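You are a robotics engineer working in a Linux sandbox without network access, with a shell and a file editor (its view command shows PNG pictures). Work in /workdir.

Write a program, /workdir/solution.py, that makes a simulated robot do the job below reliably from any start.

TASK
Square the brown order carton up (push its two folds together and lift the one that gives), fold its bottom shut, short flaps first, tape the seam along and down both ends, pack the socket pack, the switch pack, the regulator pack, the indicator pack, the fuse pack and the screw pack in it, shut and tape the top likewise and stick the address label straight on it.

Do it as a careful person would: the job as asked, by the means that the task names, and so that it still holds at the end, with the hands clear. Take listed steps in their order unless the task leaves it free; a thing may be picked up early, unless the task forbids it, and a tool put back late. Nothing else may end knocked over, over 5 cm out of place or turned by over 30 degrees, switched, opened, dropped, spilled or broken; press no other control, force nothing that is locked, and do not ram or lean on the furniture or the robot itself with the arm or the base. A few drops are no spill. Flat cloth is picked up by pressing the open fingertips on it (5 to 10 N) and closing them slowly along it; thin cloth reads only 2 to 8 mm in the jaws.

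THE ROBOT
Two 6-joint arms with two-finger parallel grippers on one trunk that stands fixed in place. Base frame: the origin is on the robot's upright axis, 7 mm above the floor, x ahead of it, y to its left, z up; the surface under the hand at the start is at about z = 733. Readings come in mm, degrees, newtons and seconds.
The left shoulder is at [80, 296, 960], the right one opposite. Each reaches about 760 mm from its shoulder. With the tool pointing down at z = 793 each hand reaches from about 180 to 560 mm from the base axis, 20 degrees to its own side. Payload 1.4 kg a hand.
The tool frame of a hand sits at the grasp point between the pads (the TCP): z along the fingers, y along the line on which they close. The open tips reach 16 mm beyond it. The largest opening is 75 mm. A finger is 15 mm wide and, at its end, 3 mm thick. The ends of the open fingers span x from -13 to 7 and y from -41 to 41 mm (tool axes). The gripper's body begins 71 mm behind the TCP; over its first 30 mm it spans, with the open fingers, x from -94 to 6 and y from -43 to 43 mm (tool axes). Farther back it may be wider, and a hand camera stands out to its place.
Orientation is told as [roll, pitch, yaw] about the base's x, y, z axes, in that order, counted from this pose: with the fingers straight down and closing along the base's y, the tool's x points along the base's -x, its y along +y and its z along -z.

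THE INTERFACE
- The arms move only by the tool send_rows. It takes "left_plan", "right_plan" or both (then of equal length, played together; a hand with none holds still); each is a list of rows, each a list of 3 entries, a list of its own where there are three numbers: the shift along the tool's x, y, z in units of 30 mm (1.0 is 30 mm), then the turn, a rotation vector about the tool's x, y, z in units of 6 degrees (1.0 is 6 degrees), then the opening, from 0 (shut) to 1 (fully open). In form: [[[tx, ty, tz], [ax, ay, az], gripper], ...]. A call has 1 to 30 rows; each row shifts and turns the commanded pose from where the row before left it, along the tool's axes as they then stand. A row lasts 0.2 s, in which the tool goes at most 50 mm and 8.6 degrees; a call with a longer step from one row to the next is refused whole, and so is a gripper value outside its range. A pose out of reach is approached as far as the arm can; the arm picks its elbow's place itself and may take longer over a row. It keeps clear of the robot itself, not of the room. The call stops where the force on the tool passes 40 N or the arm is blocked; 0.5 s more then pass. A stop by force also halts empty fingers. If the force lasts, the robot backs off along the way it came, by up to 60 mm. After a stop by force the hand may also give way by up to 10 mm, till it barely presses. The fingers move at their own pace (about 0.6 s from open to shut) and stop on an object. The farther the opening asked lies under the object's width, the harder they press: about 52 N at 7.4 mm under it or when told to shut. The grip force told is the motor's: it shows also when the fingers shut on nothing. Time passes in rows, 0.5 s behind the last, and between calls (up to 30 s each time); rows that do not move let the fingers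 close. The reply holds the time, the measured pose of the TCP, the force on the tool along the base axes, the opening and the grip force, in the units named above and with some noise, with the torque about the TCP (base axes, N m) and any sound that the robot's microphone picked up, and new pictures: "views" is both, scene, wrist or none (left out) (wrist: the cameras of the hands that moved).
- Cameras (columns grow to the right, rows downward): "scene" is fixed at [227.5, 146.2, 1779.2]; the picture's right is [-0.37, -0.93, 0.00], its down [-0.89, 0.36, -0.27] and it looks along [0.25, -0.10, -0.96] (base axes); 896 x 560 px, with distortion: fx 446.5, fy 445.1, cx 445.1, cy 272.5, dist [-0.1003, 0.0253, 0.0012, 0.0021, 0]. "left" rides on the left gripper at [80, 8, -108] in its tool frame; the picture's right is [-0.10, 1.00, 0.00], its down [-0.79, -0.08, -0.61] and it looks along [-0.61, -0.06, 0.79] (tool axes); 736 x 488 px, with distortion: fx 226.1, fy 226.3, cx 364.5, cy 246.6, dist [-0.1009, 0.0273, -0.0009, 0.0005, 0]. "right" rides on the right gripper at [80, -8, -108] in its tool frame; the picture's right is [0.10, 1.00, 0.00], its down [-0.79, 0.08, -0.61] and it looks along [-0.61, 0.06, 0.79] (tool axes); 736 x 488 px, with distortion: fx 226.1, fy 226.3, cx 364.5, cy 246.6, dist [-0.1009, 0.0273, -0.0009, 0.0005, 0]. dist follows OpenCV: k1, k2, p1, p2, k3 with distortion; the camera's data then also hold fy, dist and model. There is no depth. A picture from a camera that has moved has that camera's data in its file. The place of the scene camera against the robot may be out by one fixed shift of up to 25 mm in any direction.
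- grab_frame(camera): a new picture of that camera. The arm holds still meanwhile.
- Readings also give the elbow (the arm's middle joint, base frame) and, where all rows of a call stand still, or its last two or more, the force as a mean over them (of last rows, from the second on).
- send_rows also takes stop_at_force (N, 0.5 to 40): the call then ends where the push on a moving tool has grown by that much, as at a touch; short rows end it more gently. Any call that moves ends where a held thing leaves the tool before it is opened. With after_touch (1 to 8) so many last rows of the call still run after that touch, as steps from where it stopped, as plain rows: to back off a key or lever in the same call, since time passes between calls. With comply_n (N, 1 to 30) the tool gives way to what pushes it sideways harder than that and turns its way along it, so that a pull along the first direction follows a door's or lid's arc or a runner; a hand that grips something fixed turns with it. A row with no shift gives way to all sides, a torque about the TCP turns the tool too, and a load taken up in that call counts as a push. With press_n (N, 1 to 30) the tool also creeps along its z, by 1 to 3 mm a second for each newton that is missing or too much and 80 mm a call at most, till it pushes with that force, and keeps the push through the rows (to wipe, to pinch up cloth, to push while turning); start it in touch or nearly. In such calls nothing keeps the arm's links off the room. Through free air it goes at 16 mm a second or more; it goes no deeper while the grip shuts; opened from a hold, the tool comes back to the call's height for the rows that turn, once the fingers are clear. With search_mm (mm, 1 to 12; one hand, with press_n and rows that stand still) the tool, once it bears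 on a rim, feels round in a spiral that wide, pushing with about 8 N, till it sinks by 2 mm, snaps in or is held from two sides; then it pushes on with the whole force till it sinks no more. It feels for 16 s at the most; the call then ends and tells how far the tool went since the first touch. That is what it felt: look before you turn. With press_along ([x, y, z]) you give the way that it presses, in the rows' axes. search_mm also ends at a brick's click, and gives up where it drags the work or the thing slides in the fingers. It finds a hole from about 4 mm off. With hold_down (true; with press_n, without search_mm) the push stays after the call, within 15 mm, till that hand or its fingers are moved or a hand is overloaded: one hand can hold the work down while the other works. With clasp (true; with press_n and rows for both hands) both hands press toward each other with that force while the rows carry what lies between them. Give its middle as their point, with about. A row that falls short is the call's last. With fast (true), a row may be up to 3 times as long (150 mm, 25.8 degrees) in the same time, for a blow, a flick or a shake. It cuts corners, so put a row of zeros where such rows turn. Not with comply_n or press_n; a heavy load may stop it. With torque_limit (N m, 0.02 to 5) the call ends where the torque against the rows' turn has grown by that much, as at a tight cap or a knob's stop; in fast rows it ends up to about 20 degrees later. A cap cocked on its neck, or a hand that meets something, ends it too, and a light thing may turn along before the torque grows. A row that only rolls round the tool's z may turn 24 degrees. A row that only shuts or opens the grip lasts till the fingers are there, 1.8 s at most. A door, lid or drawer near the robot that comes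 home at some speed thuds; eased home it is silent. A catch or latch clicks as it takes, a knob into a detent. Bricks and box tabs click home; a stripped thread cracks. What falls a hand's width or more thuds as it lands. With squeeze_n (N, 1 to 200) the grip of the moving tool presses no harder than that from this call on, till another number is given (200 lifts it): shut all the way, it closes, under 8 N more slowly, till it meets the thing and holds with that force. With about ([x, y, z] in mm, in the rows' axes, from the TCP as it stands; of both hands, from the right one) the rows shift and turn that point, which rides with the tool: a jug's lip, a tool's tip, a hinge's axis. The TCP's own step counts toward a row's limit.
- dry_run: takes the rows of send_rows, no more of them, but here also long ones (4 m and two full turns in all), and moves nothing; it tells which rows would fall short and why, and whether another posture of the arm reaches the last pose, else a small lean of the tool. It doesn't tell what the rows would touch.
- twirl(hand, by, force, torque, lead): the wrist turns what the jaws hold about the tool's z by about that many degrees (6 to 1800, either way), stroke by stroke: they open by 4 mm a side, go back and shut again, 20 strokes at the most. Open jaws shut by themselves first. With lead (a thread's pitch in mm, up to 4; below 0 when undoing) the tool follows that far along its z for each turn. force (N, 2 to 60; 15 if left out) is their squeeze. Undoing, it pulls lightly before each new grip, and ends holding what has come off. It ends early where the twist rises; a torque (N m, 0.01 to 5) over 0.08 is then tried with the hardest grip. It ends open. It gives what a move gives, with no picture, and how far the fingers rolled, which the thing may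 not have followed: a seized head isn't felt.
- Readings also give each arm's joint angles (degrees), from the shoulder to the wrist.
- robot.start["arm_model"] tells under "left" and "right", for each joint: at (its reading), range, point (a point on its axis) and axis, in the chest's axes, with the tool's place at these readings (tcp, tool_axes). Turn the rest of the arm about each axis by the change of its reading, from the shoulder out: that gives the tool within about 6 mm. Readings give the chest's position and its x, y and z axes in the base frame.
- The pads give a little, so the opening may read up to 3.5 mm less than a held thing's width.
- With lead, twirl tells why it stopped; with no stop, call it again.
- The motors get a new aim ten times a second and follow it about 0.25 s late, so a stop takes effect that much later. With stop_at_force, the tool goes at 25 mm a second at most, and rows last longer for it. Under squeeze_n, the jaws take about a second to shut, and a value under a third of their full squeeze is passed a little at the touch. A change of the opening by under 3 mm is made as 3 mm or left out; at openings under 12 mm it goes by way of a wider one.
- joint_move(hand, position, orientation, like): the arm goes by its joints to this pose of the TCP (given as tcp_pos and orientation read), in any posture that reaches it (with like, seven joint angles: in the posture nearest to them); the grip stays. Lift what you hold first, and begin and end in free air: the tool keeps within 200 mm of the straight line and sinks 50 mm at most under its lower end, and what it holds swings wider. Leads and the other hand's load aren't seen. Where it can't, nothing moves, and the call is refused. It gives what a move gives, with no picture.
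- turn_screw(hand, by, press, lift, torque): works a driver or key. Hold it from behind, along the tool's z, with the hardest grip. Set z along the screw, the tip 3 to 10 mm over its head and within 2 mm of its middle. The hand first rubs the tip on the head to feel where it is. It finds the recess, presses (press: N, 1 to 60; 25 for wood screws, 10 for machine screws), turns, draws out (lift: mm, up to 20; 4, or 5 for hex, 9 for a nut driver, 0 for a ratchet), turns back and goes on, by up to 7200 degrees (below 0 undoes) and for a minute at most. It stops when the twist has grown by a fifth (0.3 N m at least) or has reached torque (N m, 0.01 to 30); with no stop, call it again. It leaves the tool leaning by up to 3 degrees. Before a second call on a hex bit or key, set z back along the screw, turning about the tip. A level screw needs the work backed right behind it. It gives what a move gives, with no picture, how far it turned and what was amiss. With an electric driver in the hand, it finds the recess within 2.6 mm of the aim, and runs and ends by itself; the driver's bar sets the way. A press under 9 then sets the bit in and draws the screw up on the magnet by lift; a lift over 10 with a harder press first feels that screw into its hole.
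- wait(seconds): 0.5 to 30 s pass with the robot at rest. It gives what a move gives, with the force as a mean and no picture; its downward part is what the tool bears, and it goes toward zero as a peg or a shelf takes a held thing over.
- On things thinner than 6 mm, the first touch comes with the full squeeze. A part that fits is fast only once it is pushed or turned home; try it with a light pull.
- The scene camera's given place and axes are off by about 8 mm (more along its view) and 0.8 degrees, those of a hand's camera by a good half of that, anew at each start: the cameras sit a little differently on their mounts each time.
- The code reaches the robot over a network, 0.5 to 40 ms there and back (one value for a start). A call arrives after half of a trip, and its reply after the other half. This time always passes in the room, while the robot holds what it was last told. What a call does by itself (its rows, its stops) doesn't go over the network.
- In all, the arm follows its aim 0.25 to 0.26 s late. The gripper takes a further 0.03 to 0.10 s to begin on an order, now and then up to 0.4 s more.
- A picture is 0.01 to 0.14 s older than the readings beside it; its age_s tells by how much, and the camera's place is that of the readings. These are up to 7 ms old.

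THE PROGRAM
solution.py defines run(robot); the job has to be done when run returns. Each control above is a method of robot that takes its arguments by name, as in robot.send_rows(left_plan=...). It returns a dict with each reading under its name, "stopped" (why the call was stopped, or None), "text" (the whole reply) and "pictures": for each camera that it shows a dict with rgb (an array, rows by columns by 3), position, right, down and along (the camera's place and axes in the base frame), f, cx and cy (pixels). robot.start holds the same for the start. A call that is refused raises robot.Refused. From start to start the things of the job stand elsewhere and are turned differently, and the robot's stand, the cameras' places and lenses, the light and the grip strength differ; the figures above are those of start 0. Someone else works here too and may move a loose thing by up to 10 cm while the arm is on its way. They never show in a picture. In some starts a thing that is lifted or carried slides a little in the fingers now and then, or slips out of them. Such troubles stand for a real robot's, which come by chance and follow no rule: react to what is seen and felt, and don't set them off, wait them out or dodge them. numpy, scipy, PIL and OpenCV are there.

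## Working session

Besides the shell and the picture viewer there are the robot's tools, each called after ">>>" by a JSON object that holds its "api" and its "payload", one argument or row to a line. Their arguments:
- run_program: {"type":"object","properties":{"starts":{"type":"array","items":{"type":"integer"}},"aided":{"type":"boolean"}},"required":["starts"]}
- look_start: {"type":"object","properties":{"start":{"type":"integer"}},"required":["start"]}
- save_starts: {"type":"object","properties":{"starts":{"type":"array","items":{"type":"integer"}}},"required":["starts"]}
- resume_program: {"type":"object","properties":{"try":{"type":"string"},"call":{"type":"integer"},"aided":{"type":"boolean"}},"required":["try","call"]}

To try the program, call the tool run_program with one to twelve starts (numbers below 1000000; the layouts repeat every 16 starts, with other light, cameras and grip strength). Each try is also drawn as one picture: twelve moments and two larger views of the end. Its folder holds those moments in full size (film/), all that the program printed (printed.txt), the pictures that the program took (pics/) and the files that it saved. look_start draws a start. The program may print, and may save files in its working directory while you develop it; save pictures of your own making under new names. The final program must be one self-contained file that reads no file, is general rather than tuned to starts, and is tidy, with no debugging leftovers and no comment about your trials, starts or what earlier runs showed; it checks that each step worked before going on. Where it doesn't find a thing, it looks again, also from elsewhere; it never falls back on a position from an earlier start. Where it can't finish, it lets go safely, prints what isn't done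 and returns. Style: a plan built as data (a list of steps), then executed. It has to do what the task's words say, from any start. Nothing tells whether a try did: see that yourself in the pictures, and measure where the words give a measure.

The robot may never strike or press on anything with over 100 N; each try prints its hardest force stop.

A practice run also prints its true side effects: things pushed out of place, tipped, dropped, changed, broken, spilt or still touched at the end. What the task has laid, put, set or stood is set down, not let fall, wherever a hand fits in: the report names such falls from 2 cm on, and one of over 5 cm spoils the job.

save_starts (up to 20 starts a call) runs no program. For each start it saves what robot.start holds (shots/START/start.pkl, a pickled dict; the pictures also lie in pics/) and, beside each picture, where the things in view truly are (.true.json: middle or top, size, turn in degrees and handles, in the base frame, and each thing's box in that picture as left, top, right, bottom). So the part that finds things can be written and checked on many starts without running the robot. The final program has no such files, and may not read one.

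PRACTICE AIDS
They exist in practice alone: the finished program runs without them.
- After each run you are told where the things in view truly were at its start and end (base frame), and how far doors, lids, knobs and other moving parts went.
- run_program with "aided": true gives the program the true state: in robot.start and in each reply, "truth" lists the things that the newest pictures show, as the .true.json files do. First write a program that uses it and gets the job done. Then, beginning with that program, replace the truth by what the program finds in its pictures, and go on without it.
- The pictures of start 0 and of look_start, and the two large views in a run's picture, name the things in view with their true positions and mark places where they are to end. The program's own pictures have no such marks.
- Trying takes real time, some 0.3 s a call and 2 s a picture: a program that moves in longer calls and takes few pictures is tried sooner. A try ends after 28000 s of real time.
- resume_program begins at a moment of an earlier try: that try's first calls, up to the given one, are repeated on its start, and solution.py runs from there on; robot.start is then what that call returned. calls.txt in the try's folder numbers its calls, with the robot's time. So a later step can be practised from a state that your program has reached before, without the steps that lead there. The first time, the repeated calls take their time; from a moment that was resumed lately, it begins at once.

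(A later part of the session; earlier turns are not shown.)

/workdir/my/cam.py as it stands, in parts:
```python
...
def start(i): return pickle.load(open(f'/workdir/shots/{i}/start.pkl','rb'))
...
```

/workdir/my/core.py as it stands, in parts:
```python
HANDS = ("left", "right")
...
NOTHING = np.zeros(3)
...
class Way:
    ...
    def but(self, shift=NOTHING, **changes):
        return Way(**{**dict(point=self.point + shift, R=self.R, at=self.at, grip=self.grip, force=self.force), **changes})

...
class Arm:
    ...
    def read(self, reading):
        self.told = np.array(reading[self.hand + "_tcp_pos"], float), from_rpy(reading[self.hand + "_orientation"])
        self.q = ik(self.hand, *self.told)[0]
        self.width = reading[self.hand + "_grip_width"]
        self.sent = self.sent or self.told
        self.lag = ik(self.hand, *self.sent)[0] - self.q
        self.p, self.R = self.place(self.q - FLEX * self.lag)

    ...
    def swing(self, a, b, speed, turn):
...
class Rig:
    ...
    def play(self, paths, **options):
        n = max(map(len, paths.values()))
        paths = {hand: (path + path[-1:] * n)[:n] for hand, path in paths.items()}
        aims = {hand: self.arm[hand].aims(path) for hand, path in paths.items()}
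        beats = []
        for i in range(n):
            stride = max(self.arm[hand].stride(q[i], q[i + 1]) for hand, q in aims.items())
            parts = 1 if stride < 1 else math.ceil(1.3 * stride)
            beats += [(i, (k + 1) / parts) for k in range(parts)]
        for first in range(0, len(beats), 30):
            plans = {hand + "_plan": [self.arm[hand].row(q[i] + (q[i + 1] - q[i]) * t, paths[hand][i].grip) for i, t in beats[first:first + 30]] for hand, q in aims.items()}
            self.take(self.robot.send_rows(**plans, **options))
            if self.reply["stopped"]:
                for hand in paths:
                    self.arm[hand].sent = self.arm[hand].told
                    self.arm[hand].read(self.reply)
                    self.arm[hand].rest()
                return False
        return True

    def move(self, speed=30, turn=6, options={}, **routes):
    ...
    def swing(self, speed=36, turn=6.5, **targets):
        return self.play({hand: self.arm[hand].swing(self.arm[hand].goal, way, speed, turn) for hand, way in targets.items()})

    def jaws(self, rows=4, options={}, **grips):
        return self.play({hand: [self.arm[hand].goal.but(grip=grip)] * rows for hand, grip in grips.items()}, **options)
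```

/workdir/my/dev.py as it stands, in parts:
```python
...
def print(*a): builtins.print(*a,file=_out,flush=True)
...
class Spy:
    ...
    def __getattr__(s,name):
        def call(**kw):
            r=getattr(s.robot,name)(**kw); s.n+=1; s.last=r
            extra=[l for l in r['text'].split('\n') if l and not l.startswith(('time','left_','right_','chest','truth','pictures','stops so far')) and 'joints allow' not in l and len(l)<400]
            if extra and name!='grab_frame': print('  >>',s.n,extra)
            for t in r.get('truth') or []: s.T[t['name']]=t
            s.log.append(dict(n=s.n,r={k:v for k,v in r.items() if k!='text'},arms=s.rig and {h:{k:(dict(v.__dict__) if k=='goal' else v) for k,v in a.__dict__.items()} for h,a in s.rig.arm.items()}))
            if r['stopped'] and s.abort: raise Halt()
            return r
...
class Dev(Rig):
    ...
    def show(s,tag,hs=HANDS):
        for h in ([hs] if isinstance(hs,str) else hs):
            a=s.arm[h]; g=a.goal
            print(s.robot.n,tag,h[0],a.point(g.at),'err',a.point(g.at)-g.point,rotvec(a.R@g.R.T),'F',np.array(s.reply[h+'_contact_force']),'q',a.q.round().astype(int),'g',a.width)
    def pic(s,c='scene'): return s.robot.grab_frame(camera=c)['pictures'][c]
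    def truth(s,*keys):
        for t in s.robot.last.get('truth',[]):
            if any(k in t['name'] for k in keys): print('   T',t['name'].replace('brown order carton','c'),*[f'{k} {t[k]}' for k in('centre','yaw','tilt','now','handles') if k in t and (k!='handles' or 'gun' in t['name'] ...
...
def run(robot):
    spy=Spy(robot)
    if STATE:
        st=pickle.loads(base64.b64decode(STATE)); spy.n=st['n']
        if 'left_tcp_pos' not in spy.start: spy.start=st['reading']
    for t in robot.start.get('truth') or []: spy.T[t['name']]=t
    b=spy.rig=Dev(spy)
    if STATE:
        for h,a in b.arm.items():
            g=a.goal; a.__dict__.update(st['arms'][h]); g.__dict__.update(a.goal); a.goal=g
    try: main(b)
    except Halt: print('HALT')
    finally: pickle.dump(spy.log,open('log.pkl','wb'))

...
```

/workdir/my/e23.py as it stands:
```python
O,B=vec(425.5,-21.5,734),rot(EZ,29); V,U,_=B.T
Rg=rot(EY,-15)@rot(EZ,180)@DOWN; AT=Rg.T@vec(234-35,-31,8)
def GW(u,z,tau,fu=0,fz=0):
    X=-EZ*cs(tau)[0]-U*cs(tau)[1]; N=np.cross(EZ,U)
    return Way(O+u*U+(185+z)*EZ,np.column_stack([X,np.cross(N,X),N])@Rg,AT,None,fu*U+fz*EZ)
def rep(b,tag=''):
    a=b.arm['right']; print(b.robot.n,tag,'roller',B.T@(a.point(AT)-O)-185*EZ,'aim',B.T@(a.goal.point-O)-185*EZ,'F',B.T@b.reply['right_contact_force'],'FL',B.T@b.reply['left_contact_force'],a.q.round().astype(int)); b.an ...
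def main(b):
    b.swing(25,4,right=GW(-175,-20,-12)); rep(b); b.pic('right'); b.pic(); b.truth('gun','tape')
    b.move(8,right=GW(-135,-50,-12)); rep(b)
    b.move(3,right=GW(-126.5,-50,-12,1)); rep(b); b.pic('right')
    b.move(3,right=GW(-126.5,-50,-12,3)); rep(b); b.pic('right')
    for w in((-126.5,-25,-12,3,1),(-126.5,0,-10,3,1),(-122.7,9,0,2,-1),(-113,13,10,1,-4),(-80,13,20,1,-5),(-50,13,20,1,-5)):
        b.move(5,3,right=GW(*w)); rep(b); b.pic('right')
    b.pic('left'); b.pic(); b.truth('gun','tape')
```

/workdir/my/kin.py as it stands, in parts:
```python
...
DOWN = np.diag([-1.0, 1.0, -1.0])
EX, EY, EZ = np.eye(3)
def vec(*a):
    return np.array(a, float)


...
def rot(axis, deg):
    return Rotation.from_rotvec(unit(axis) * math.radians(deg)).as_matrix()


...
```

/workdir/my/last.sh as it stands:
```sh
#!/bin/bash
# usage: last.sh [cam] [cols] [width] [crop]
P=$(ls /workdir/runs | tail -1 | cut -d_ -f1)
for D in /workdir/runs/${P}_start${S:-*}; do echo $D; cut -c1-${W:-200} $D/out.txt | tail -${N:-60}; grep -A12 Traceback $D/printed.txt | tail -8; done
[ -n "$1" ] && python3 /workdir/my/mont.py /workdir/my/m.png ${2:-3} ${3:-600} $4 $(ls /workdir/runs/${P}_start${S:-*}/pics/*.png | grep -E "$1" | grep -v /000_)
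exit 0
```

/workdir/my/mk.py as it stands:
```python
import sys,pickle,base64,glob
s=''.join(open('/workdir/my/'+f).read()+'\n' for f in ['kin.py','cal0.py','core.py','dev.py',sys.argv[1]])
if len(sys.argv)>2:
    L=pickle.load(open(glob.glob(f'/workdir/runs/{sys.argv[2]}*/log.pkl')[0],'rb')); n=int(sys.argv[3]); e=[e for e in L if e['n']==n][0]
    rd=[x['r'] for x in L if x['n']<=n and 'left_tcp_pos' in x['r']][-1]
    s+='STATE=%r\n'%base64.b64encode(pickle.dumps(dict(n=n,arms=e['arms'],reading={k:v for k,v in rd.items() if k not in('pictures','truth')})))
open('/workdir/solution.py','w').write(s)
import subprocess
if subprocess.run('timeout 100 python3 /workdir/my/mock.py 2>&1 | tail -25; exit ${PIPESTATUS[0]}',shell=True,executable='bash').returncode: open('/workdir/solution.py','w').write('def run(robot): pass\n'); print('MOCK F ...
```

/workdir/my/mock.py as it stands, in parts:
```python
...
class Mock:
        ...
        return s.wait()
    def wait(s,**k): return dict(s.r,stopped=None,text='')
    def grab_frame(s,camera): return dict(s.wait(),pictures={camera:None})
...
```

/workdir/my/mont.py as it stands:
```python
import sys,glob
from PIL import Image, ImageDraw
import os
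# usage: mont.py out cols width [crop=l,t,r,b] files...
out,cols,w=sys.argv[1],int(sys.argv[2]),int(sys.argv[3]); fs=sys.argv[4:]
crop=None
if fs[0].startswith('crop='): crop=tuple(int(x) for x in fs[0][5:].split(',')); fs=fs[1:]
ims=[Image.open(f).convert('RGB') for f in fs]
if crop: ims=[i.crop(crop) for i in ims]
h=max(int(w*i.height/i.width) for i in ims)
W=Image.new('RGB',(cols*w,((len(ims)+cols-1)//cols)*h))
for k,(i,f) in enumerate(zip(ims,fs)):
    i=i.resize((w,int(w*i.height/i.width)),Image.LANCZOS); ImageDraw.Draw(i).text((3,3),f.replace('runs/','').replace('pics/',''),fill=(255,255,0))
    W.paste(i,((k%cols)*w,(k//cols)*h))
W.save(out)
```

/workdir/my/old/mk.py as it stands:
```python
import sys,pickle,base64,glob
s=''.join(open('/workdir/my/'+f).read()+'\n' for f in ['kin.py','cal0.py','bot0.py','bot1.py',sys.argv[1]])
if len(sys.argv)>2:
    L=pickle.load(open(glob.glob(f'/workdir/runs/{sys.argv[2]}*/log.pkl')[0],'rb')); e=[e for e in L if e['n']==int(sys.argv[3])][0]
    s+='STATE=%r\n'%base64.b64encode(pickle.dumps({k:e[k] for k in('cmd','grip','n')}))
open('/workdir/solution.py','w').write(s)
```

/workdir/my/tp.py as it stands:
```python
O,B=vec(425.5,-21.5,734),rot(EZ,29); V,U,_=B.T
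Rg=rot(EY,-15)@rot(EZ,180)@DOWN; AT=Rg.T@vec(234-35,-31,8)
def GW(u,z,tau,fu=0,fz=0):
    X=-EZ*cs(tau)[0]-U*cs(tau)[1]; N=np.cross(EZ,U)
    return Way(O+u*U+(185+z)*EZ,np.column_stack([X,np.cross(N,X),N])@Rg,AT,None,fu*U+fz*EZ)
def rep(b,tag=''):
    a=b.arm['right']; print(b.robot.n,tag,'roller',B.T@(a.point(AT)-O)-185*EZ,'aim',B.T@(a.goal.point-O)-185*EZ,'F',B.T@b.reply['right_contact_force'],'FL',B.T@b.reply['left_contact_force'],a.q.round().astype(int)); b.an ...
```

View /workdir/my/m.png

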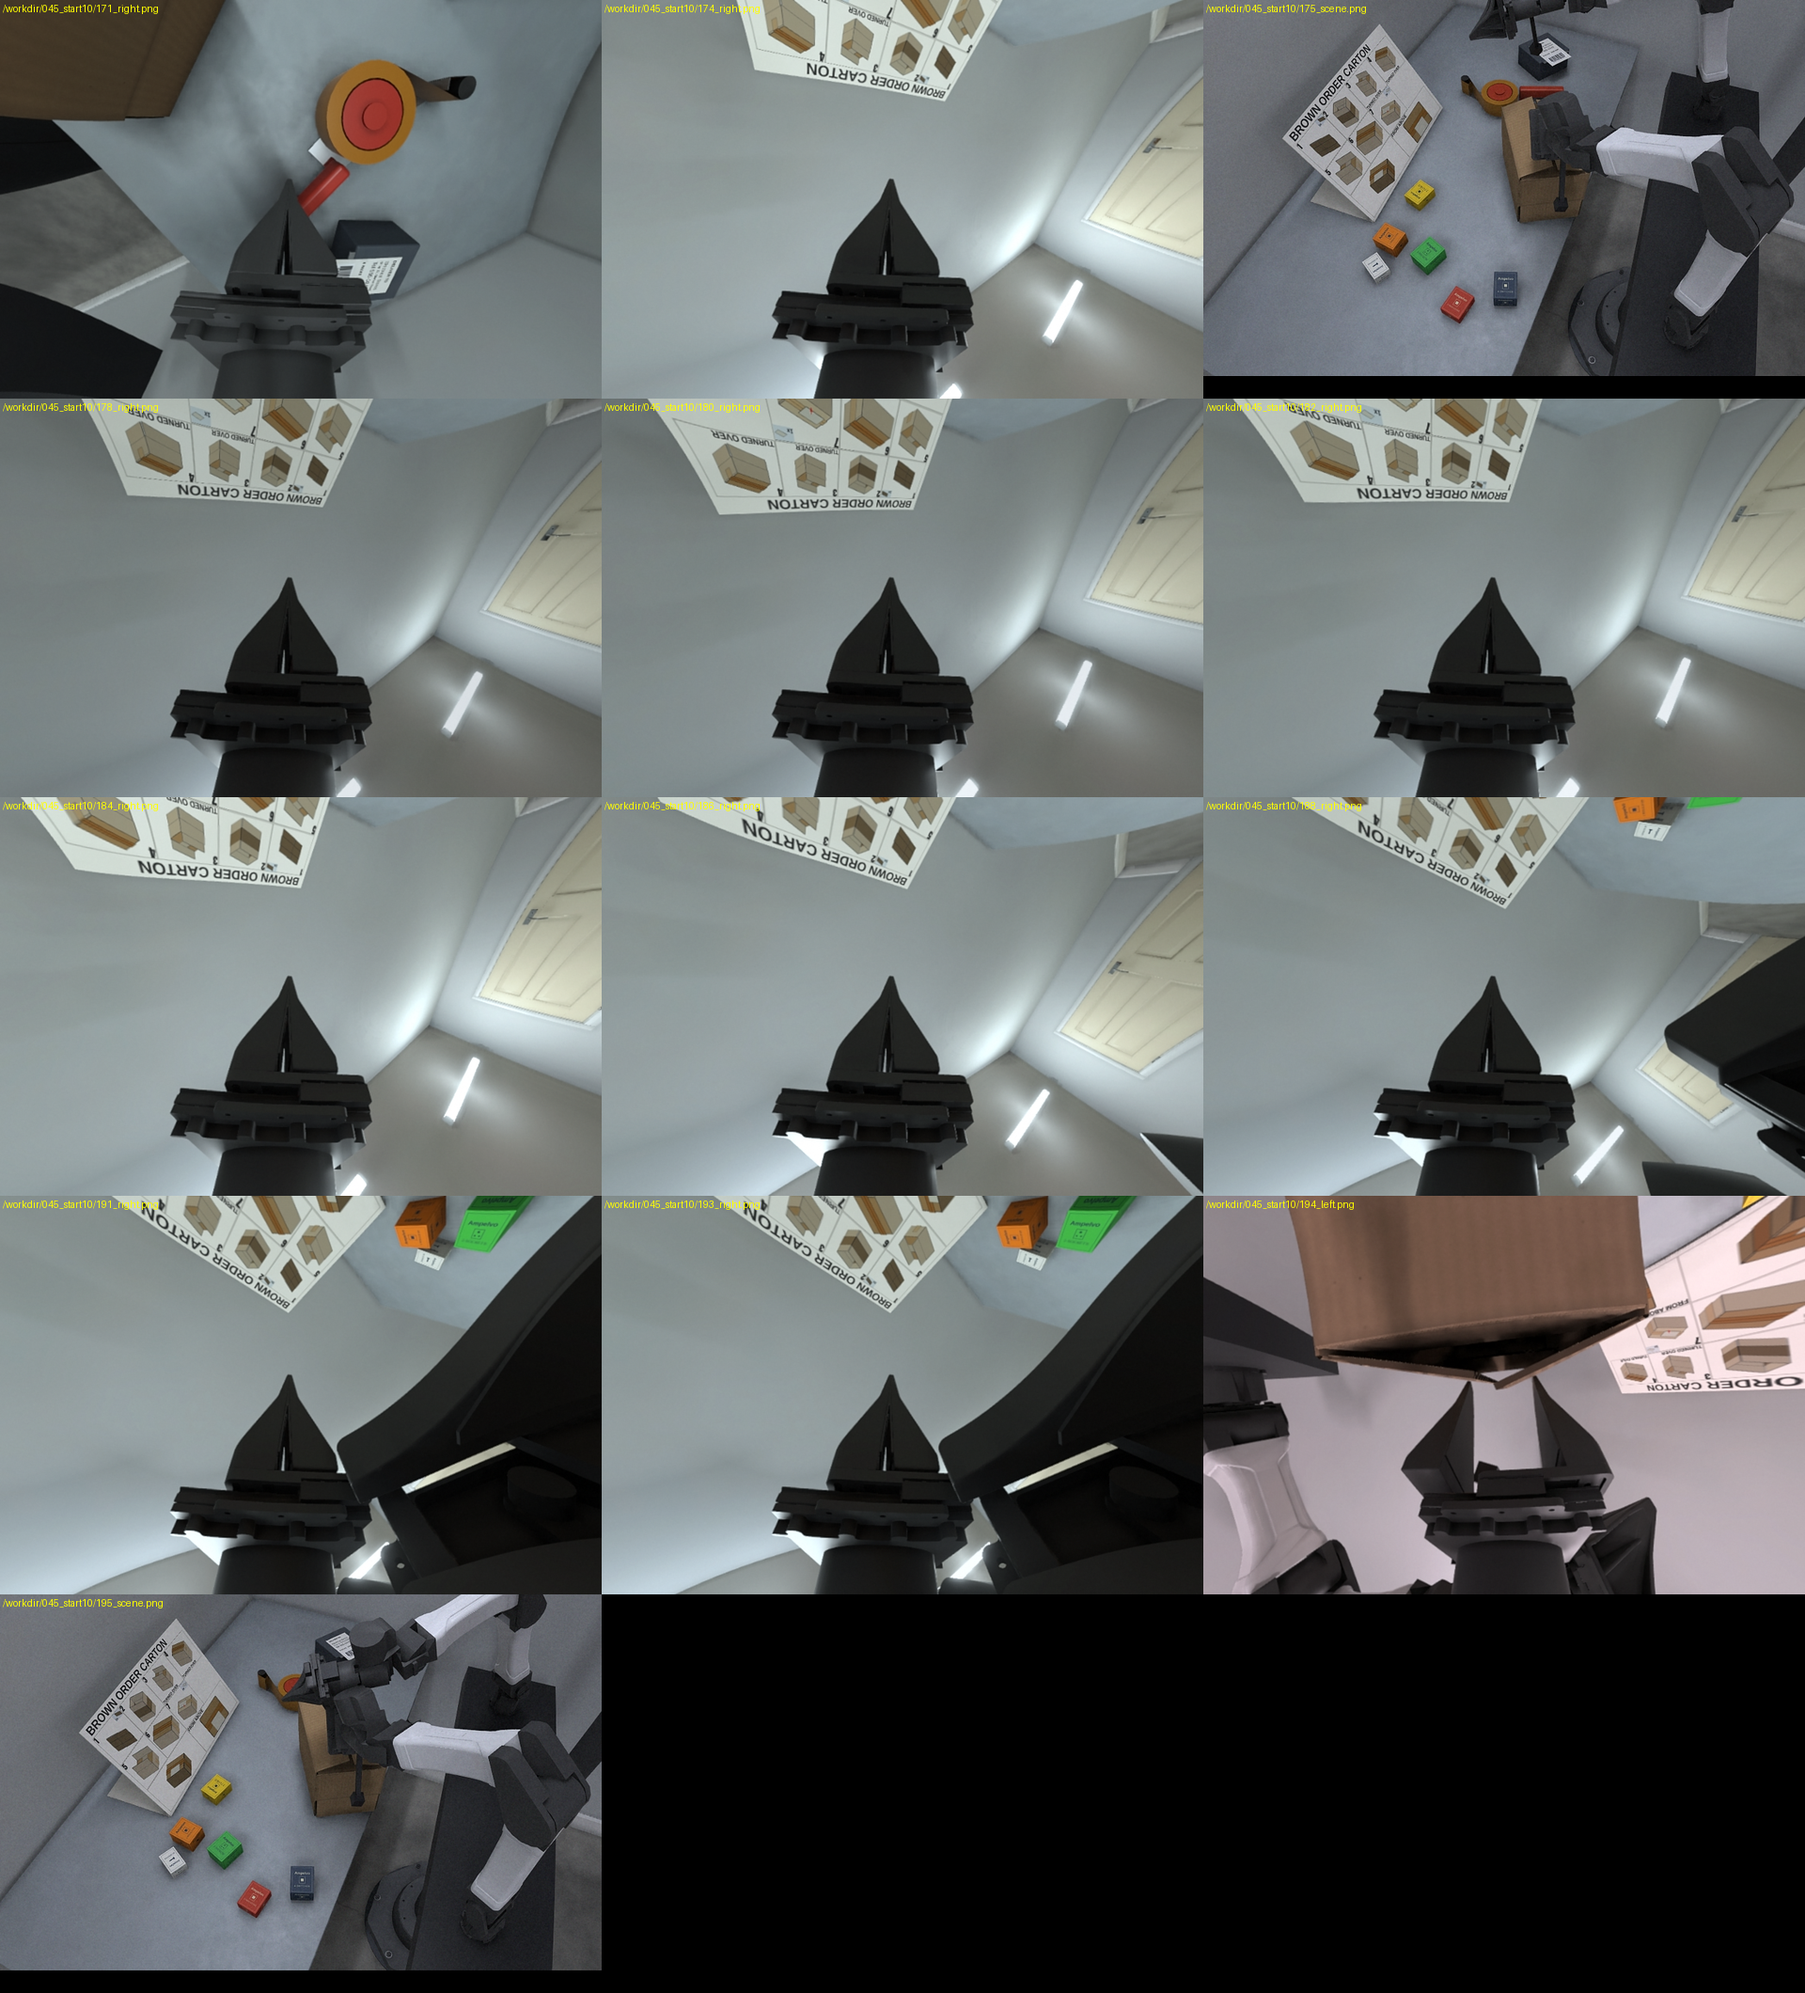

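```bash
cd /workdir; paste <(cut -c1-70 runs/044*/calls.txt) <(cut -c1-70 runs/045*/calls.txt) | sed -n '96,142p' | awk 'NR%2==0' ; cat runs/045*/printed.txt | head; python3 - <<'E'
import pickle
for r,i in(('044',-1),('045',0)):
    L=pickle.load(open(f'/workdir/runs/{r}_start10/log.pkl','rb')); e=[e for e in L if 'left_tcp_pos' in e['r']][i]
    print(e['n'],{k:v for k,v in e['r'].items() if k.startswith(('time','left_t','left_o','left_c'))})
E
```

```text
97 172.6 s send_rows	97 172.6 s send_rows
99 175.3 s send_rows	99 175.3 s send_rows
101 177.1 s send_rows	101 177.1 s send_rows
103 179.0 s send_rows	103 179.0 s send_rows
105 181.2 s send_rows	105 181.2 s send_rows
107 183.5 s send_rows	107 183.5 s send_rows
109 185.7 s send_rows	109 185.7 s send_rows
111 187.6 s send_rows	111 187.6 s send_rows
113 208.1 s wait	113 208.1 s wait
115 210.9 s send_rows	115 210.9 s send_rows
117 213.2 s send_rows	117 213.2 s send_rows
119 214.1 s grab_frame	119 214.1 s grab_frame
121 218.2 s send_rows	121 218.2 s send_rows
123 221.8 s send_rows	123 221.8 s send_rows
125 224.7 s send_rows	125 224.7 s send_rows
127 226.6 s send_rows	127 226.6 s send_rows
129 229.8 s send_rows	129 229.8 s send_rows
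131 234.8 s send_rows	131 233.5 s send_rows
133 237.3 s send_rows	133 236.1 s send_rows
135 244.6 s send_rows	135 242.0 s send_rows
137 247.6 s send_rows	137 245.3 s send_rows
139 249.5 s grab_frame	139 247.2 s grab_frame
	141 256.3 s send_rows
138 {'time': 249.5, 'left_tcp_pos': [389.5, 36.9, 930.9], 'left_orientation': [-0.8, -50.4, -59.2], 'left_contact_force': [-0.1, 0.4, 14.5]}
140 {'time': 253.8, 'left_tcp_pos': [403.0, 25.3, 950.4], 'left_orientation': [2.8, -55.9, -62.7], 'left_contact_force': [-0.2, 0.2, 3.1]}
```

```bash
cd /workdir/my; python3 - <<'E'
s=open('dev.py').read()
s=s.replace("        if 'left_tcp_pos' not in spy.start: spy.start=st['reading']\n","""        if 'left_tcp_pos' not in spy.start: spy.start=st['reading']
        off=max(np.abs(np.array(spy.start[h+k])-st['reading'][h+k]).max() for h in HANDS for k in('_tcp_pos','_grip_width'))
        if off>4: print('DIVERGED',off,spy.start['text'][-600:]); return
""")
open('dev.py','w').write(s)
s=open('core.py').read()
s=s.replace("                for hand in paths:\n                    self.arm[hand].sent","                for hand in HANDS:\n                    self.arm[hand].sent")
open('core.py','w').write(s)
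E
python3 mk.py e23.py 044 138
```

```text
(no output)
```

>>> {"api": "resume_program", "payload": {
  "try": "044_start10",
  "call": 138,
  "aided": true
}}

```text
start 10: the program ran to its end; ended at 248 s after 0 calls; force stops 0; side effects: do carton back bottom is still touched; do carton front bottom is still touched; picture: runs/046_start10/film.png
truly, at the start (base frame, mm): brown order carton middle [489.0, 69.0, 736.0], turned -88.0 degrees; socket pack middle [602.0, 272.0, 756.0], turned 158.0 degrees; brown order carton inside top [442.0, 67.0, 813.0], turned -88.0 degrees; switch pack middle [410.0, 289.0, 756.0], turned -162.0 degrees; regulator pack middle [705.0, 265.0, 755.0], turned -99.0 degrees; indicator pack middle [496.0, 355.0, 748.0], turned 168.0 degrees; fuse pack middle [696.0, 123.0, 750.0], turned -18.0 degrees; screw pack middle [704.0, 338.0, 749.0], turned 59.0 degrees; address label middle [525.0, -463.0, 810.0], turned -125.0 degrees; brown order carton back bottom flap middle [404.0, -84.0, 745.0], turned to 0.0 degrees (shut 90.0, open 0.0); brown order carton front bottom flap middle [397.0, 65.0, 736.0], turned to 0.0 degrees (shut 90.0, open 0.0); brown order carton right bottom flap middle [409.0, -119.0, 739.0], turned to -0.0 degrees (shut 90.0, open 0.0); brown order carton left bottom flap middle [400.0, 101.0, 743.0], turned to 0.0 degrees (shut 90.0, open 0.0); brown order carton back wall middle [495.0, -81.0, 745.0], turned to 178.0 degrees (shut 90.0, open 0.0); brown order carton left wall middle [487.0, 104.0, 743.0], turned to 2.0 degrees (shut 90.0, open 0.0); brown order carton back top flap middle [586.0, -77.0, 745.0], turned to 0.0 degrees (shut 90.0, open 0.0)
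truly, at the end (base frame, mm): brown order carton middle [357.0, -56.0, 863.0], turned -61.0 degrees; socket pack middle [602.0, 272.0, 756.0], turned 158.0 degrees; switch pack middle [410.0, 289.0, 756.0], turned -162.0 degrees; regulator pack middle [705.0, 265.0, 755.0], turned -99.0 degrees; indicator pack middle [496.0, 355.0, 748.0], turned 168.0 degrees; fuse pack middle [696.0, 123.0, 750.0], turned -18.0 degrees; screw pack middle [704.0, 338.0, 749.0], turned 59.0 degrees; address label middle [525.0, -463.0, 810.0], turned -125.0 degrees; brown order carton left bottom flap middle [388.0, 42.0, 907.0], turned to 99.2 degrees (shut 90.0, open 0.0); brown order carton back bottom flap middle [463.0, -5.0, 929.0], turned to 70.8 degrees (shut 90.0, open 0.0); brown order carton front bottom flap middle [389.0, -38.0, 926.0], turned to 75.7 degrees (shut 90.0, open 0.0); brown order carton left wall middle [371.0, 76.0, 863.0], turned to 87.4 degrees (shut 90.0, open 0.0); brown order carton back wall middle [494.0, 13.0, 863.0], turned to 92.6 degrees (shut 90.0, open 0.0); brown order carton right bottom flap middle [463.0, -86.0, 907.0], turned to 98.9 degrees (shut 90.0, open 0.0); brown order carton right wall middle [480.0, -119.0, 863.0], turned to 87.4 degrees (shut 90.0, open 0.0); red tape gun middle [576.0, -275.0, 763.0], turned 19.0 degrees
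truly, parts that move: brown order carton back bottom flap turns from 90 (shut) to 0 (open) degrees: 0 at the start, 0 to 90.6 on the way, 70.8 at the end; brown order carton front bottom flap turns from 90 (shut) to 0 (open) degrees: 0 at the start, 0 to 90.6 on the way, 75.7 at the end; brown order carton right bottom flap turns from 90 (shut) to 0 (open) degrees: -0 at the start, -0 to 101.6 on the way, 98.9 at the end; brown order carton left bottom flap turns from 90 (shut) to 0 (open) degrees: 0 at the start, 0 to 101.6 on the way, 99.2 at the end; brown order carton back wall turns from 90 (shut) to 0 (open) degrees: 178 at the start, 92.6 to 178 on the way, 92.6 at the end; brown order carton left wall turns from 90 (shut) to 0 (open) degrees: 2 at the start, 2 to 87.4 on the way, 87.4 at the end; brown order carton back top flap turns from 90 (shut) to 0 (open) degrees: 0 at the start, -0.6 to 2.8 on the way, 2 at the end; brown order carton right wall turns from 90 (shut) to 0 (open) degrees: 87.4 at the start, 87.4 to 87.4 on the way, 87.4 at the end
```

```bash
cd /workdir/my; ./last.sh '1[7-9]._' 4 480
```

```text
/workdir/runs/046_start10
DIVERGED 87.30000000000001 _width: 49.1
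left_finger_force: 0.5
left_joint angles: [32.1, 5.2, 0.0, 121.4, 0.6, 67.7, -18.0]
left_elbow: [97.0, 277.0, 1223.1]
right_tcp_pos: [496.0, -261.7, 863.3]
right_orientation: [4.5, 13.1, -119.7]
right_contact_force: [0.0, 1.0, -2.1]
right_ft_torque: [-0.01, -0.05, 0.04]
right_grip_width: 0.0
right_finger_force: 38.1
right_joint angles: [-3.8, 28.0, 0.0, 100.5, 41.6, 80.2, 117.2]
right_elbow: [203.9, -309.0, 1192.9]
right joints allow a turn about the tool's z of: [0.0, -240.0]
chest position: [-0.2, 0.1, 960.0]
chest axes: [[1.0, 0.0, 0.0001], [0.0, 1.0, 0.0], [-0.0001, 0.0, 1.0]]ls: cannot access '/workdir/runs/046_start*/pics/*.png': No such file or directory
Traceback (most recent call last):
  File "/workdir/my/mont.py", line 7, in <module>
    if fs[0].startswith('crop='): crop=tuple(int(x) for x in fs[0][5:].split(',')); fs=fs[1:]
       ~~^^^
IndexError: list index out of range
```

```bash
cd /workdir/my; sed -i "s/spy.start\['text'\]\[-600:\]/spy.start.get('stopped')/" dev.py; echo "def main(b): print(b.robot.start['stopped'])" > e0.py; python3 mk.py e0.py 044 131
```

```text
(no output)
```

>>> {"api": "resume_program", "payload": {
  "try": "044_start10",
  "call": 131,
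  "aided": true
}}

```text
start 10: the program ran to its end; ended at 234 s after 0 calls; force stops 0; side effects: do carton back bottom is still touched; do carton front bottom is still touched; do gun is still touched; picture: runs/047_start10/film.png
truly, at the start (base frame, mm): brown order carton middle [489.0, 69.0, 736.0], turned -88.0 degrees; socket pack middle [602.0, 272.0, 756.0], turned 158.0 degrees; brown order carton inside top [442.0, 67.0, 813.0], turned -88.0 degrees; switch pack middle [410.0, 289.0, 756.0], turned -162.0 degrees; regulator pack middle [705.0, 265.0, 755.0], turned -99.0 degrees; indicator pack middle [496.0, 355.0, 748.0], turned 168.0 degrees; fuse pack middle [696.0, 123.0, 750.0], turned -18.0 degrees; screw pack middle [704.0, 338.0, 749.0], turned 59.0 degrees; address label middle [525.0, -463.0, 810.0], turned -125.0 degrees; brown order carton back bottom flap middle [404.0, -84.0, 745.0], turned to 0.0 degrees (shut 90.0, open 0.0); brown order carton front bottom flap middle [397.0, 65.0, 736.0], turned to 0.0 degrees (shut 90.0, open 0.0); brown order carton right bottom flap middle [409.0, -119.0, 739.0], turned to -0.0 degrees (shut 90.0, open 0.0); brown order carton left bottom flap middle [400.0, 101.0, 743.0], turned to 0.0 degrees (shut 90.0, open 0.0); brown order carton back wall middle [495.0, -81.0, 745.0], turned to 178.0 degrees (shut 90.0, open 0.0); brown order carton left wall middle [487.0, 104.0, 743.0], turned to 2.0 degrees (shut 90.0, open 0.0); brown order carton back top flap middle [586.0, -77.0, 745.0], turned to 0.0 degrees (shut 90.0, open 0.0)
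truly, at the end (base frame, mm): brown order carton middle [357.0, -56.0, 863.0], turned -61.0 degrees; socket pack middle [602.0, 272.0, 756.0], turned 158.0 degrees; switch pack middle [410.0, 289.0, 756.0], turned -162.0 degrees; regulator pack middle [705.0, 265.0, 755.0], turned -99.0 degrees; indicator pack middle [496.0, 355.0, 748.0], turned 168.0 degrees; fuse pack middle [696.0, 123.0, 750.0], turned -18.0 degrees; screw pack middle [704.0, 338.0, 749.0], turned 59.0 degrees; address label middle [525.0, -463.0, 810.0], turned -125.0 degrees; brown order carton left bottom flap middle [388.0, 42.0, 907.0], turned to 99.2 degrees (shut 90.0, open 0.0); brown order carton back bottom flap middle [463.0, -5.0, 929.0], turned to 71.1 degrees (shut 90.0, open 0.0); brown order carton front bottom flap middle [389.0, -38.0, 926.0], turned to 75.8 degrees (shut 90.0, open 0.0); brown order carton left wall middle [371.0, 76.0, 863.0], turned to 87.4 degrees (shut 90.0, open 0.0); red tape gun middle [562.0, -280.0, 767.0], turned 2.0 degrees; brown order carton back wall middle [494.0, 13.0, 863.0], turned to 92.6 degrees (shut 90.0, open 0.0); brown order carton right bottom flap middle [463.0, -86.0, 907.0], turned to 99.0 degrees (shut 90.0, open 0.0); brown order carton left top flap middle [371.0, 76.0, 776.0], turned to -0.0 degrees (shut 90.0, open 0.0)
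truly, parts that move: brown order carton back bottom flap turns from 90 (shut) to 0 (open) degrees: 0 at the start, 0 to 90.6 on the way, 71.1 at the end; brown order carton front bottom flap turns from 90 (shut) to 0 (open) degrees: 0 at the start, 0 to 90.6 on the way, 75.8 at the end; brown order carton right bottom flap turns from 90 (shut) to 0 (open) degrees: -0 at the start, -0 to 101.6 on the way, 99 at the end; brown order carton left bottom flap turns from 90 (shut) to 0 (open) degrees: 0 at the start, 0 to 101.6 on the way, 99.2 at the end; brown order carton back wall turns from 90 (shut) to 0 (open) degrees: 178 at the start, 92.6 to 178 on the way, 92.6 at the end; brown order carton left wall turns from 90 (shut) to 0 (open) degrees: 2 at the start, 2 to 87.4 on the way, 87.4 at the end; brown order carton back top flap turns from 90 (shut) to 0 (open) degrees: 0 at the start, -0.6 to 2.8 on the way, 2 at the end; brown order carton right wall turns from 90 (shut) to 0 (open) degrees: 87.4 at the start, 87.4 to 87.4 on the way, 87.4 at the end
```

```bash
cd /workdir/my; ./last.sh
```

```text
/workdir/runs/047_start10
DIVERGED 59.30000000000001 None
```

```bash
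cd /workdir/my; cat >> tp.py <<'E'
def G(H,yaw,rev,up=0,grip=None,gx=35):
    R=rot(EZ,yaw); return Way(H+R@vec(gx,0,-5)+up*EZ,R@rot(EY,-15*rev)@rot(EZ,180*rev)@DOWN,grip=grip)
def fetch(b):
    A=b.arm['right']
    H=vec(495,-304,763); w=G(H,2,0,gx=30)
    b.swing(right=w.but(vec(-10,0,70),R=rot(EY,-15)@w.R,grip=.8))
    print(b.robot.dry_run(right_plan=[[[0,0,0],[0,0,0],.8]])['text'][:500],A.sent[0],A.told[0])
    b.move(20,right=w); b.jaws(right=0)
    A.load=(4.5,vec(-85,15,0)); H=vec(410,-390,763)
    b.move(15,right=[G(vec(460,-304,763),2,0,40,gx=30),G(H,58,0,40,gx=30)]); b.move(8,right=G(H,58,0,gx=30)); A.load=(0,NOTHING); b.jaws(2,right=0); b.jaws(right=.8)
    b.move(right=G(H,58,0,70,gx=30)); b.swing(right=G(H,58,1,70))
    b.move(15,right=G(H,58,1)); b.jaws(right=0); A.load=(4.5,vec(78,-15,20))
    b.move(15,right=G(H,58,1,100)); b.pic('right'); b.truth('gun'); b.show('up','right')
E
cat tp.py - > e23.py <<'E'
def main(b):
    fetch(b)
    b.swing(25,4,right=GW(-175,-20,-12)); rep(b); b.pic('right'); b.pic(); b.truth('gun','tape')
    b.move(8,right=GW(-135,-50,-12)); rep(b)
    b.move(3,right=GW(-126.5,-50,-12,1)); rep(b)
    b.move(3,right=GW(-126.5,-50,-12,3)); rep(b); b.pic('right')
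    for w in((-126.5,-25,-12,3,1),(-126.5,0,-10,3,1),(-122.7,9,0,2,-1),(-113,13,10,1,-4),(-80,13,20,1,-5),(-50,13,20,1,-5)):
        b.move(5,3,right=GW(*w)); rep(b)
        if w[1]==0 or w[0]>-90: b.pic('right')
    b.pic('left'); b.pic(); b.truth('gun','tape')
E
python3 mk.py e23.py 044 125
```

```text
Traceback (most recent call last):
  File "/workdir/my/mock.py", line 39, in <module>
    try: G['run'](m)
         ~~~~~~~~^^^
  File "/workdir/solution.py", line 314, in run
    try: main(b)
         ~~~~^^^
  File "/workdir/solution.py", line 351, in main
    fetch(b)
    ~~~~~^^^
  File "/workdir/solution.py", line 343, in fetch
    print(b.robot.dry_run(right_plan=[[[0,0,0],[0,0,0],.8]])['text'][:500],A.sent[0],A.told[0])
          ~~~~~~~~~~~~~~~^^^^^^^^^^^^^^^^^^^^^^^^^^^^^^^^^^^
  File "/workdir/solution.py", line 276, in call
    r=getattr(s.robot,name)(**kw); s.n+=1; s.last=r
      ~~~~~~~^^^^^^^^^^^^^^
AttributeError: 'Mock' object has no attribute 'dry_run'
MOCK FAILED
```

>>> {"api": "resume_program", "payload": {
  "try": "044_start10",
  "call": 125,
  "aided": true
}}

```text
start 10: the program ran to its end; ended at 225 s after 0 calls; force stops 0; side effects: do carton back bottom is still touched; do carton front bottom is still touched; picture: runs/048_start10/film.png
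truly, at the start (base frame, mm): brown order carton middle [489.0, 69.0, 736.0], turned -88.0 degrees; socket pack middle [602.0, 272.0, 756.0], turned 158.0 degrees; brown order carton inside top [442.0, 67.0, 813.0], turned -88.0 degrees; switch pack middle [410.0, 289.0, 756.0], turned -162.0 degrees; regulator pack middle [705.0, 265.0, 755.0], turned -99.0 degrees; indicator pack middle [496.0, 355.0, 748.0], turned 168.0 degrees; fuse pack middle [696.0, 123.0, 750.0], turned -18.0 degrees; screw pack middle [704.0, 338.0, 749.0], turned 59.0 degrees; address label middle [525.0, -463.0, 810.0], turned -125.0 degrees; brown order carton back bottom flap middle [404.0, -84.0, 745.0], turned to 0.0 degrees (shut 90.0, open 0.0); brown order carton front bottom flap middle [397.0, 65.0, 736.0], turned to 0.0 degrees (shut 90.0, open 0.0); brown order carton right bottom flap middle [409.0, -119.0, 739.0], turned to -0.0 degrees (shut 90.0, open 0.0); brown order carton left bottom flap middle [400.0, 101.0, 743.0], turned to 0.0 degrees (shut 90.0, open 0.0); brown order carton back wall middle [495.0, -81.0, 745.0], turned to 178.0 degrees (shut 90.0, open 0.0); brown order carton left wall middle [487.0, 104.0, 743.0], turned to 2.0 degrees (shut 90.0, open 0.0); brown order carton back top flap middle [586.0, -77.0, 745.0], turned to 0.0 degrees (shut 90.0, open 0.0)
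truly, at the end (base frame, mm): brown order carton middle [357.0, -56.0, 863.0], turned -61.0 degrees; socket pack middle [602.0, 272.0, 756.0], turned 158.0 degrees; brown order carton inside top [424.0, -19.0, 911.0], turned -61.0 degrees; switch pack middle [410.0, 289.0, 756.0], turned -162.0 degrees; regulator pack middle [705.0, 265.0, 755.0], turned -99.0 degrees; indicator pack middle [496.0, 355.0, 748.0], turned 168.0 degrees; fuse pack middle [696.0, 123.0, 750.0], turned -18.0 degrees; screw pack middle [704.0, 338.0, 749.0], turned 59.0 degrees; address label middle [525.0, -463.0, 810.0], turned -125.0 degrees; brown order carton left bottom flap middle [388.0, 42.0, 907.0], turned to 99.3 degrees (shut 90.0, open 0.0); brown order carton front bottom flap middle [390.0, -37.0, 916.0], turned to 90.5 degrees (shut 90.0, open 0.0); brown order carton left wall middle [371.0, 76.0, 863.0], turned to 87.4 degrees (shut 90.0, open 0.0); brown order carton back bottom flap middle [461.0, -6.0, 916.0], turned to 90.5 degrees (shut 90.0, open 0.0); brown order carton back wall middle [494.0, 13.0, 863.0], turned to 92.6 degrees (shut 90.0, open 0.0); brown order carton right bottom flap middle [463.0, -86.0, 907.0], turned to 99.0 degrees (shut 90.0, open 0.0); brown order carton left top flap middle [371.0, 76.0, 776.0], turned to -0.0 degrees (shut 90.0, open 0.0)
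truly, parts that move: brown order carton back bottom flap turns from 90 (shut) to 0 (open) degrees: 0 at the start, 0 to 90.6 on the way, 90.5 at the end; brown order carton front bottom flap turns from 90 (shut) to 0 (open) degrees: 0 at the start, 0 to 90.6 on the way, 90.5 at the end; brown order carton right bottom flap turns from 90 (shut) to 0 (open) degrees: -0 at the start, -0 to 101.6 on the way, 99 at the end; brown order carton left bottom flap turns from 90 (shut) to 0 (open) degrees: 0 at the start, 0 to 101.6 on the way, 99.3 at the end; brown order carton back wall turns from 90 (shut) to 0 (open) degrees: 178 at the start, 92.6 to 178 on the way, 92.6 at the end; brown order carton left wall turns from 90 (shut) to 0 (open) degrees: 2 at the start, 2 to 87.4 on the way, 87.4 at the end; brown order carton back top flap turns from 90 (shut) to 0 (open) degrees: 0 at the start, -0.6 to 2.8 on the way, 2 at the end; brown order carton right wall turns from 90 (shut) to 0 (open) degrees: 87.4 at the start, 87.4 to 87.4 on the way, 87.4 at the end
```

```bash
cd /workdir/my; ./last.sh '1[7-9]._' 4 480
```

```text
/workdir/runs/048_start10cut: /workdir/runs/048_start10/out.txt: No such file or directory
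ls: cannot access '/workdir/runs/048_start*/pics/*.png': No such file or directory
Traceback (most recent call last):
  File "/workdir/my/mont.py", line 7, in <module>
    if fs[0].startswith('crop='): crop=tuple(int(x) for x in fs[0][5:].split(',')); fs=fs[1:]
       ~~^^^
IndexError: list index out of range
```

```bash
cd /workdir/my; python3 - <<'E'
s=open('mock.py').read()
s=s.replace("    def wait(s,","    def dry_run(s,**k): return s.wait()\n    def wait(s,")
open('mock.py','w').write(s)
s=open('dev.py').read()
s=s.replace("if r['stopped'] and","if r.get('stopped') and")
open('dev.py','w').write(s)
E
python3 mk.py e23.py 044 125
```

```text
(no output)
```

>>> {"api": "resume_program", "payload": {
  "try": "044_start10",
  "call": 125,
  "aided": true
}}

```text
start 10: the program ran to its end; ended at 277 s after 33 calls; force stops 0; side effects: do carton back bottom is still touched; do carton front bottom is still touched; do gun is still touched; picture: runs/049_start10/film.png
truly, at the start (base frame, mm): brown order carton middle [489.0, 69.0, 736.0], turned -88.0 degrees; socket pack middle [602.0, 272.0, 756.0], turned 158.0 degrees; brown order carton inside top [442.0, 67.0, 813.0], turned -88.0 degrees; switch pack middle [410.0, 289.0, 756.0], turned -162.0 degrees; regulator pack middle [705.0, 265.0, 755.0], turned -99.0 degrees; indicator pack middle [496.0, 355.0, 748.0], turned 168.0 degrees; fuse pack middle [696.0, 123.0, 750.0], turned -18.0 degrees; screw pack middle [704.0, 338.0, 749.0], turned 59.0 degrees; address label middle [525.0, -463.0, 810.0], turned -125.0 degrees; brown order carton back bottom flap middle [404.0, -84.0, 745.0], turned to 0.0 degrees (shut 90.0, open 0.0); brown order carton front bottom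 flap middle [397.0, 65.0, 736.0], turned to 0.0 degrees (shut 90.0, open 0.0); brown order carton right bottom flap middle [409.0, -119.0, 739.0], turned to -0.0 degrees (shut 90.0, open 0.0); brown order carton left bottom flap middle [400.0, 101.0, 743.0], turned to 0.0 degrees (shut 90.0, open 0.0); brown order carton back wall middle [495.0, -81.0, 745.0], turned to 178.0 degrees (shut 90.0, open 0.0); brown order carton left wall middle [487.0, 104.0, 743.0], turned to 2.0 degrees (shut 90.0, open 0.0); brown order carton back top flap middle [586.0, -77.0, 745.0], turned to 0.0 degrees (shut 90.0, open 0.0)
truly, at the end (base frame, mm): brown order carton middle [357.0, -56.0, 863.0], turned -61.0 degrees; socket pack middle [602.0, 272.0, 756.0], turned 158.0 degrees; switch pack middle [410.0, 289.0, 756.0], turned -162.0 degrees; regulator pack middle [705.0, 265.0, 755.0], turned -99.0 degrees; indicator pack middle [496.0, 355.0, 748.0], turned 168.0 degrees; fuse pack middle [696.0, 123.0, 750.0], turned -18.0 degrees; screw pack middle [704.0, 338.0, 749.0], turned 59.0 degrees; address label middle [525.0, -463.0, 810.0], turned -125.0 degrees; brown order carton left bottom flap middle [388.0, 43.0, 907.0], turned to 99.3 degrees (shut 90.0, open 0.0); brown order carton front bottom flap middle [390.0, -37.0, 916.0], turned to 90.6 degrees (shut 90.0, open 0.0); brown order carton back bottom flap middle [461.0, -5.0, 916.0], turned to 90.5 degrees (shut 90.0, open 0.0); brown order carton left wall middle [371.0, 76.0, 863.0], turned to 87.4 degrees (shut 90.0, open 0.0); red tape gun middle [449.0, -54.0, 1080.0], turned -56.0 degrees; brown order carton back wall middle [494.0, 13.0, 863.0], turned to 92.6 degrees (shut 90.0, open 0.0); brown order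 carton left top flap middle [371.0, 76.0, 776.0], turned to -0.0 degrees (shut 90.0, open 0.0); brown order carton front top flap middle [357.0, -56.0, 772.0], turned to 0.7 degrees (shut 90.0, open 0.0)
truly, parts that move: brown order carton back bottom flap turns from 90 (shut) to 0 (open) degrees: 0 at the start, 0 to 90.5 on the way, 90.5 at the end; brown order carton front bottom flap turns from 90 (shut) to 0 (open) degrees: 0 at the start, 0 to 90.6 on the way, 90.6 at the end; brown order carton right bottom flap turns from 90 (shut) to 0 (open) degrees: -0 at the start, -0 to 99 on the way, 96.1 at the end; brown order carton left bottom flap turns from 90 (shut) to 0 (open) degrees: 0 at the start, 0 to 99.3 on the way, 99.3 at the end; brown order carton back wall turns from 90 (shut) to 0 (open) degrees: 178 at the start, 92.6 to 178 on the way, 92.6 at the end; brown order carton left wall turns from 90 (shut) to 0 (open) degrees: 2 at the start, 2 to 87.4 on the way, 87.4 at the end; brown order carton back top flap turns from 90 (shut) to 0 (open) degrees: 0 at the start, 0 to 0 on the way, 0 at the end; brown order carton left top flap turns from 90 (shut) to 0 (open) degrees: -0 at the start, -0 to -0 on the way, -0 at the end
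```

```bash
cd /workdir/my; ./last.sh '1[7-9]._' 4 480
```

```text
/workdir/runs/049_start10
  >> 127 ['every row is in reach']
every row is in reach [ 518.3 -304.3  822.3] [ 516.  -304.8  826.3]
   T red tape gun centre [443.0, -299.0, 862.0] yaw 58.0 tilt 1 handles [[409.0, -388.0, 862.0]]
139 up r [ 428.7 -359.5  855.9] err [ 0.1  0.8 -2.1] [0.5 0.2 0. ] F [ 0.8 -0.4 -5. ] q [-21  27 105  50  74  98] g 21.8
  >> 140 ['heard: rip']
141  roller [  -0.8 -173.3  -22. ] aim [  -0. -175.  -20.] F [-1.   1.7 -3.8] FL [ 0.6  0.8 14.4] [ -3  10 100   0  56  -1]
   A 141 lw=87 bbf=90 lbf=99 rbf=96 fbf=90 [([357.0, -56.0, 863.0], -61.0, 90)]
   T red tape gun centre [550.0, -238.0, 1028.0] yaw 113.0 tilt 91 handles [[549.0, -240.0, 1123.0]]
  >> 144 ['heard: snap']
144  roller [  -1.1 -132.2  -51.4] aim [  -0. -135.  -50.] F [ 1.7 -1.1 -2.9] FL [-0.9  0.2 15.1] [  3   7 111  -8  61   1]
   A 144 lw=87 bbf=90 lbf=99 rbf=96 fbf=90 [([357.0, -56.0, 863.0], -61.0, 90)]
145  roller [   1.3 -126.9  -50. ] aim [  -0.  -126.5  -50. ] F [ 2.3 -2.8 -3.9] FL [-0.5  0.1 15.1] [  4   7 112  -9  62   2]
   A 145 lw=87 bbf=90 lbf=99 rbf=96 fbf=90 [([357.0, -56.0, 863.0], -61.0, 90)]
  >> 146 ['heard: rip']
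146  roller [   2.  -127.7  -50. ] aim [  -0.  -126.5  -50. ] F [ 1.  -4.2 -4. ] FL [-0.9  0.5 14.6] [  4   7 112  -9  62   2]
   A 146 lw=87 bbf=90 lbf=99 rbf=96 fbf=90 [([357.0, -56.0, 863.0], -61.0, 90)]
148  roller [   2.6 -128.2  -24. ] aim [  -0.  -126.5  -25. ] F [-0.5 -3.2 -7.9] FL [-0.3  0.6 14.3] [  4   5 107  -3  62   2]
   A 148 lw=87 bbf=90 lbf=99 rbf=96 fbf=90 [([357.0, -56.0, 863.0], -61.0, 90)]
149  roller [ -3.6 -89.7   9.5] aim [  -0.  -126.5    0. ] F [-1.7  0.6 -6.1] FL [ 0.3  1.  15.2] [  6   3 103   3  61   4]
   A 149 lw=87 bbf=90 lbf=99 rbf=96 fbf=90 [([357.0, -56.0, 863.0], -61.0, 90)]
151  roller [ -1.5 -92.    9.6] aim [   0.  -122.7    9. ] F [ 1.3 -0.4 -3.6] FL [-0.4  0.9 15.2] [ 14   0 103   6  72  -4]
   A 151 lw=87 bbf=90 lbf=99 rbf=96 fbf=90 [([357.0, -56.0, 863.0], -61.0, 90)]
  >> 152 ['heard: snap, rip']
152  roller [ -0.4 -92.9  10.3] aim [  -0. -113.   13.] F [ 0.8 -0.6  1.1] FL [ 0.   0.1 15.1] [ 23  -2 104   7  84 -12]
   A 152 lw=87 bbf=90 lbf=99 rbf=96 fbf=91 [([357.0, -56.0, 863.0], -61.0, 90)]
  >> 153 ['heard: rip']
153  roller [  0.2 -73.2  11.3] aim [ -0. -80.  13.] F [-1.3 -0.7  1.8] FL [-0.   0.1 14.3] [ 37  -2 106   4 102 -19]
   A 153 lw=87 bbf=90 lbf=99 rbf=96 fbf=91 [([357.0, -56.0, 863.0], -61.0, 90)]
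  >> 155 ['heard: rip']
155  roller [  2.7 -41.2  11.6] aim [  0. -50.  13.] F [-1.3 -2.   0. ] FL [-0.8  0.2 14.3] [ 42  -1 104   5 106 -17]
   A 155 lw=87 bbf=90 lbf=99 rbf=96 fbf=91 [([357.0, -56.0, 863.0], -61.0, 90)]
   T red tape gun centre [449.0, -54.0, 1080.0] yaw -56.0 tilt 92 handles [[424.0, -14.0, 1163.0]]
```

```bash
cd /workdir/my; ls ../runs/049*/pics/*.png | tail -11 | xargs -n1 basename | tr '\n' ' '; python3 mont.py m.png 3 640 $(ls ../runs/049*/pics/*.png | tail -8)
```

```text
172_right.png 175_right.png 176_scene.png 180_right.png 183_right.png 188_right.png 190_right.png 191_left.png 192_scene.png 
```

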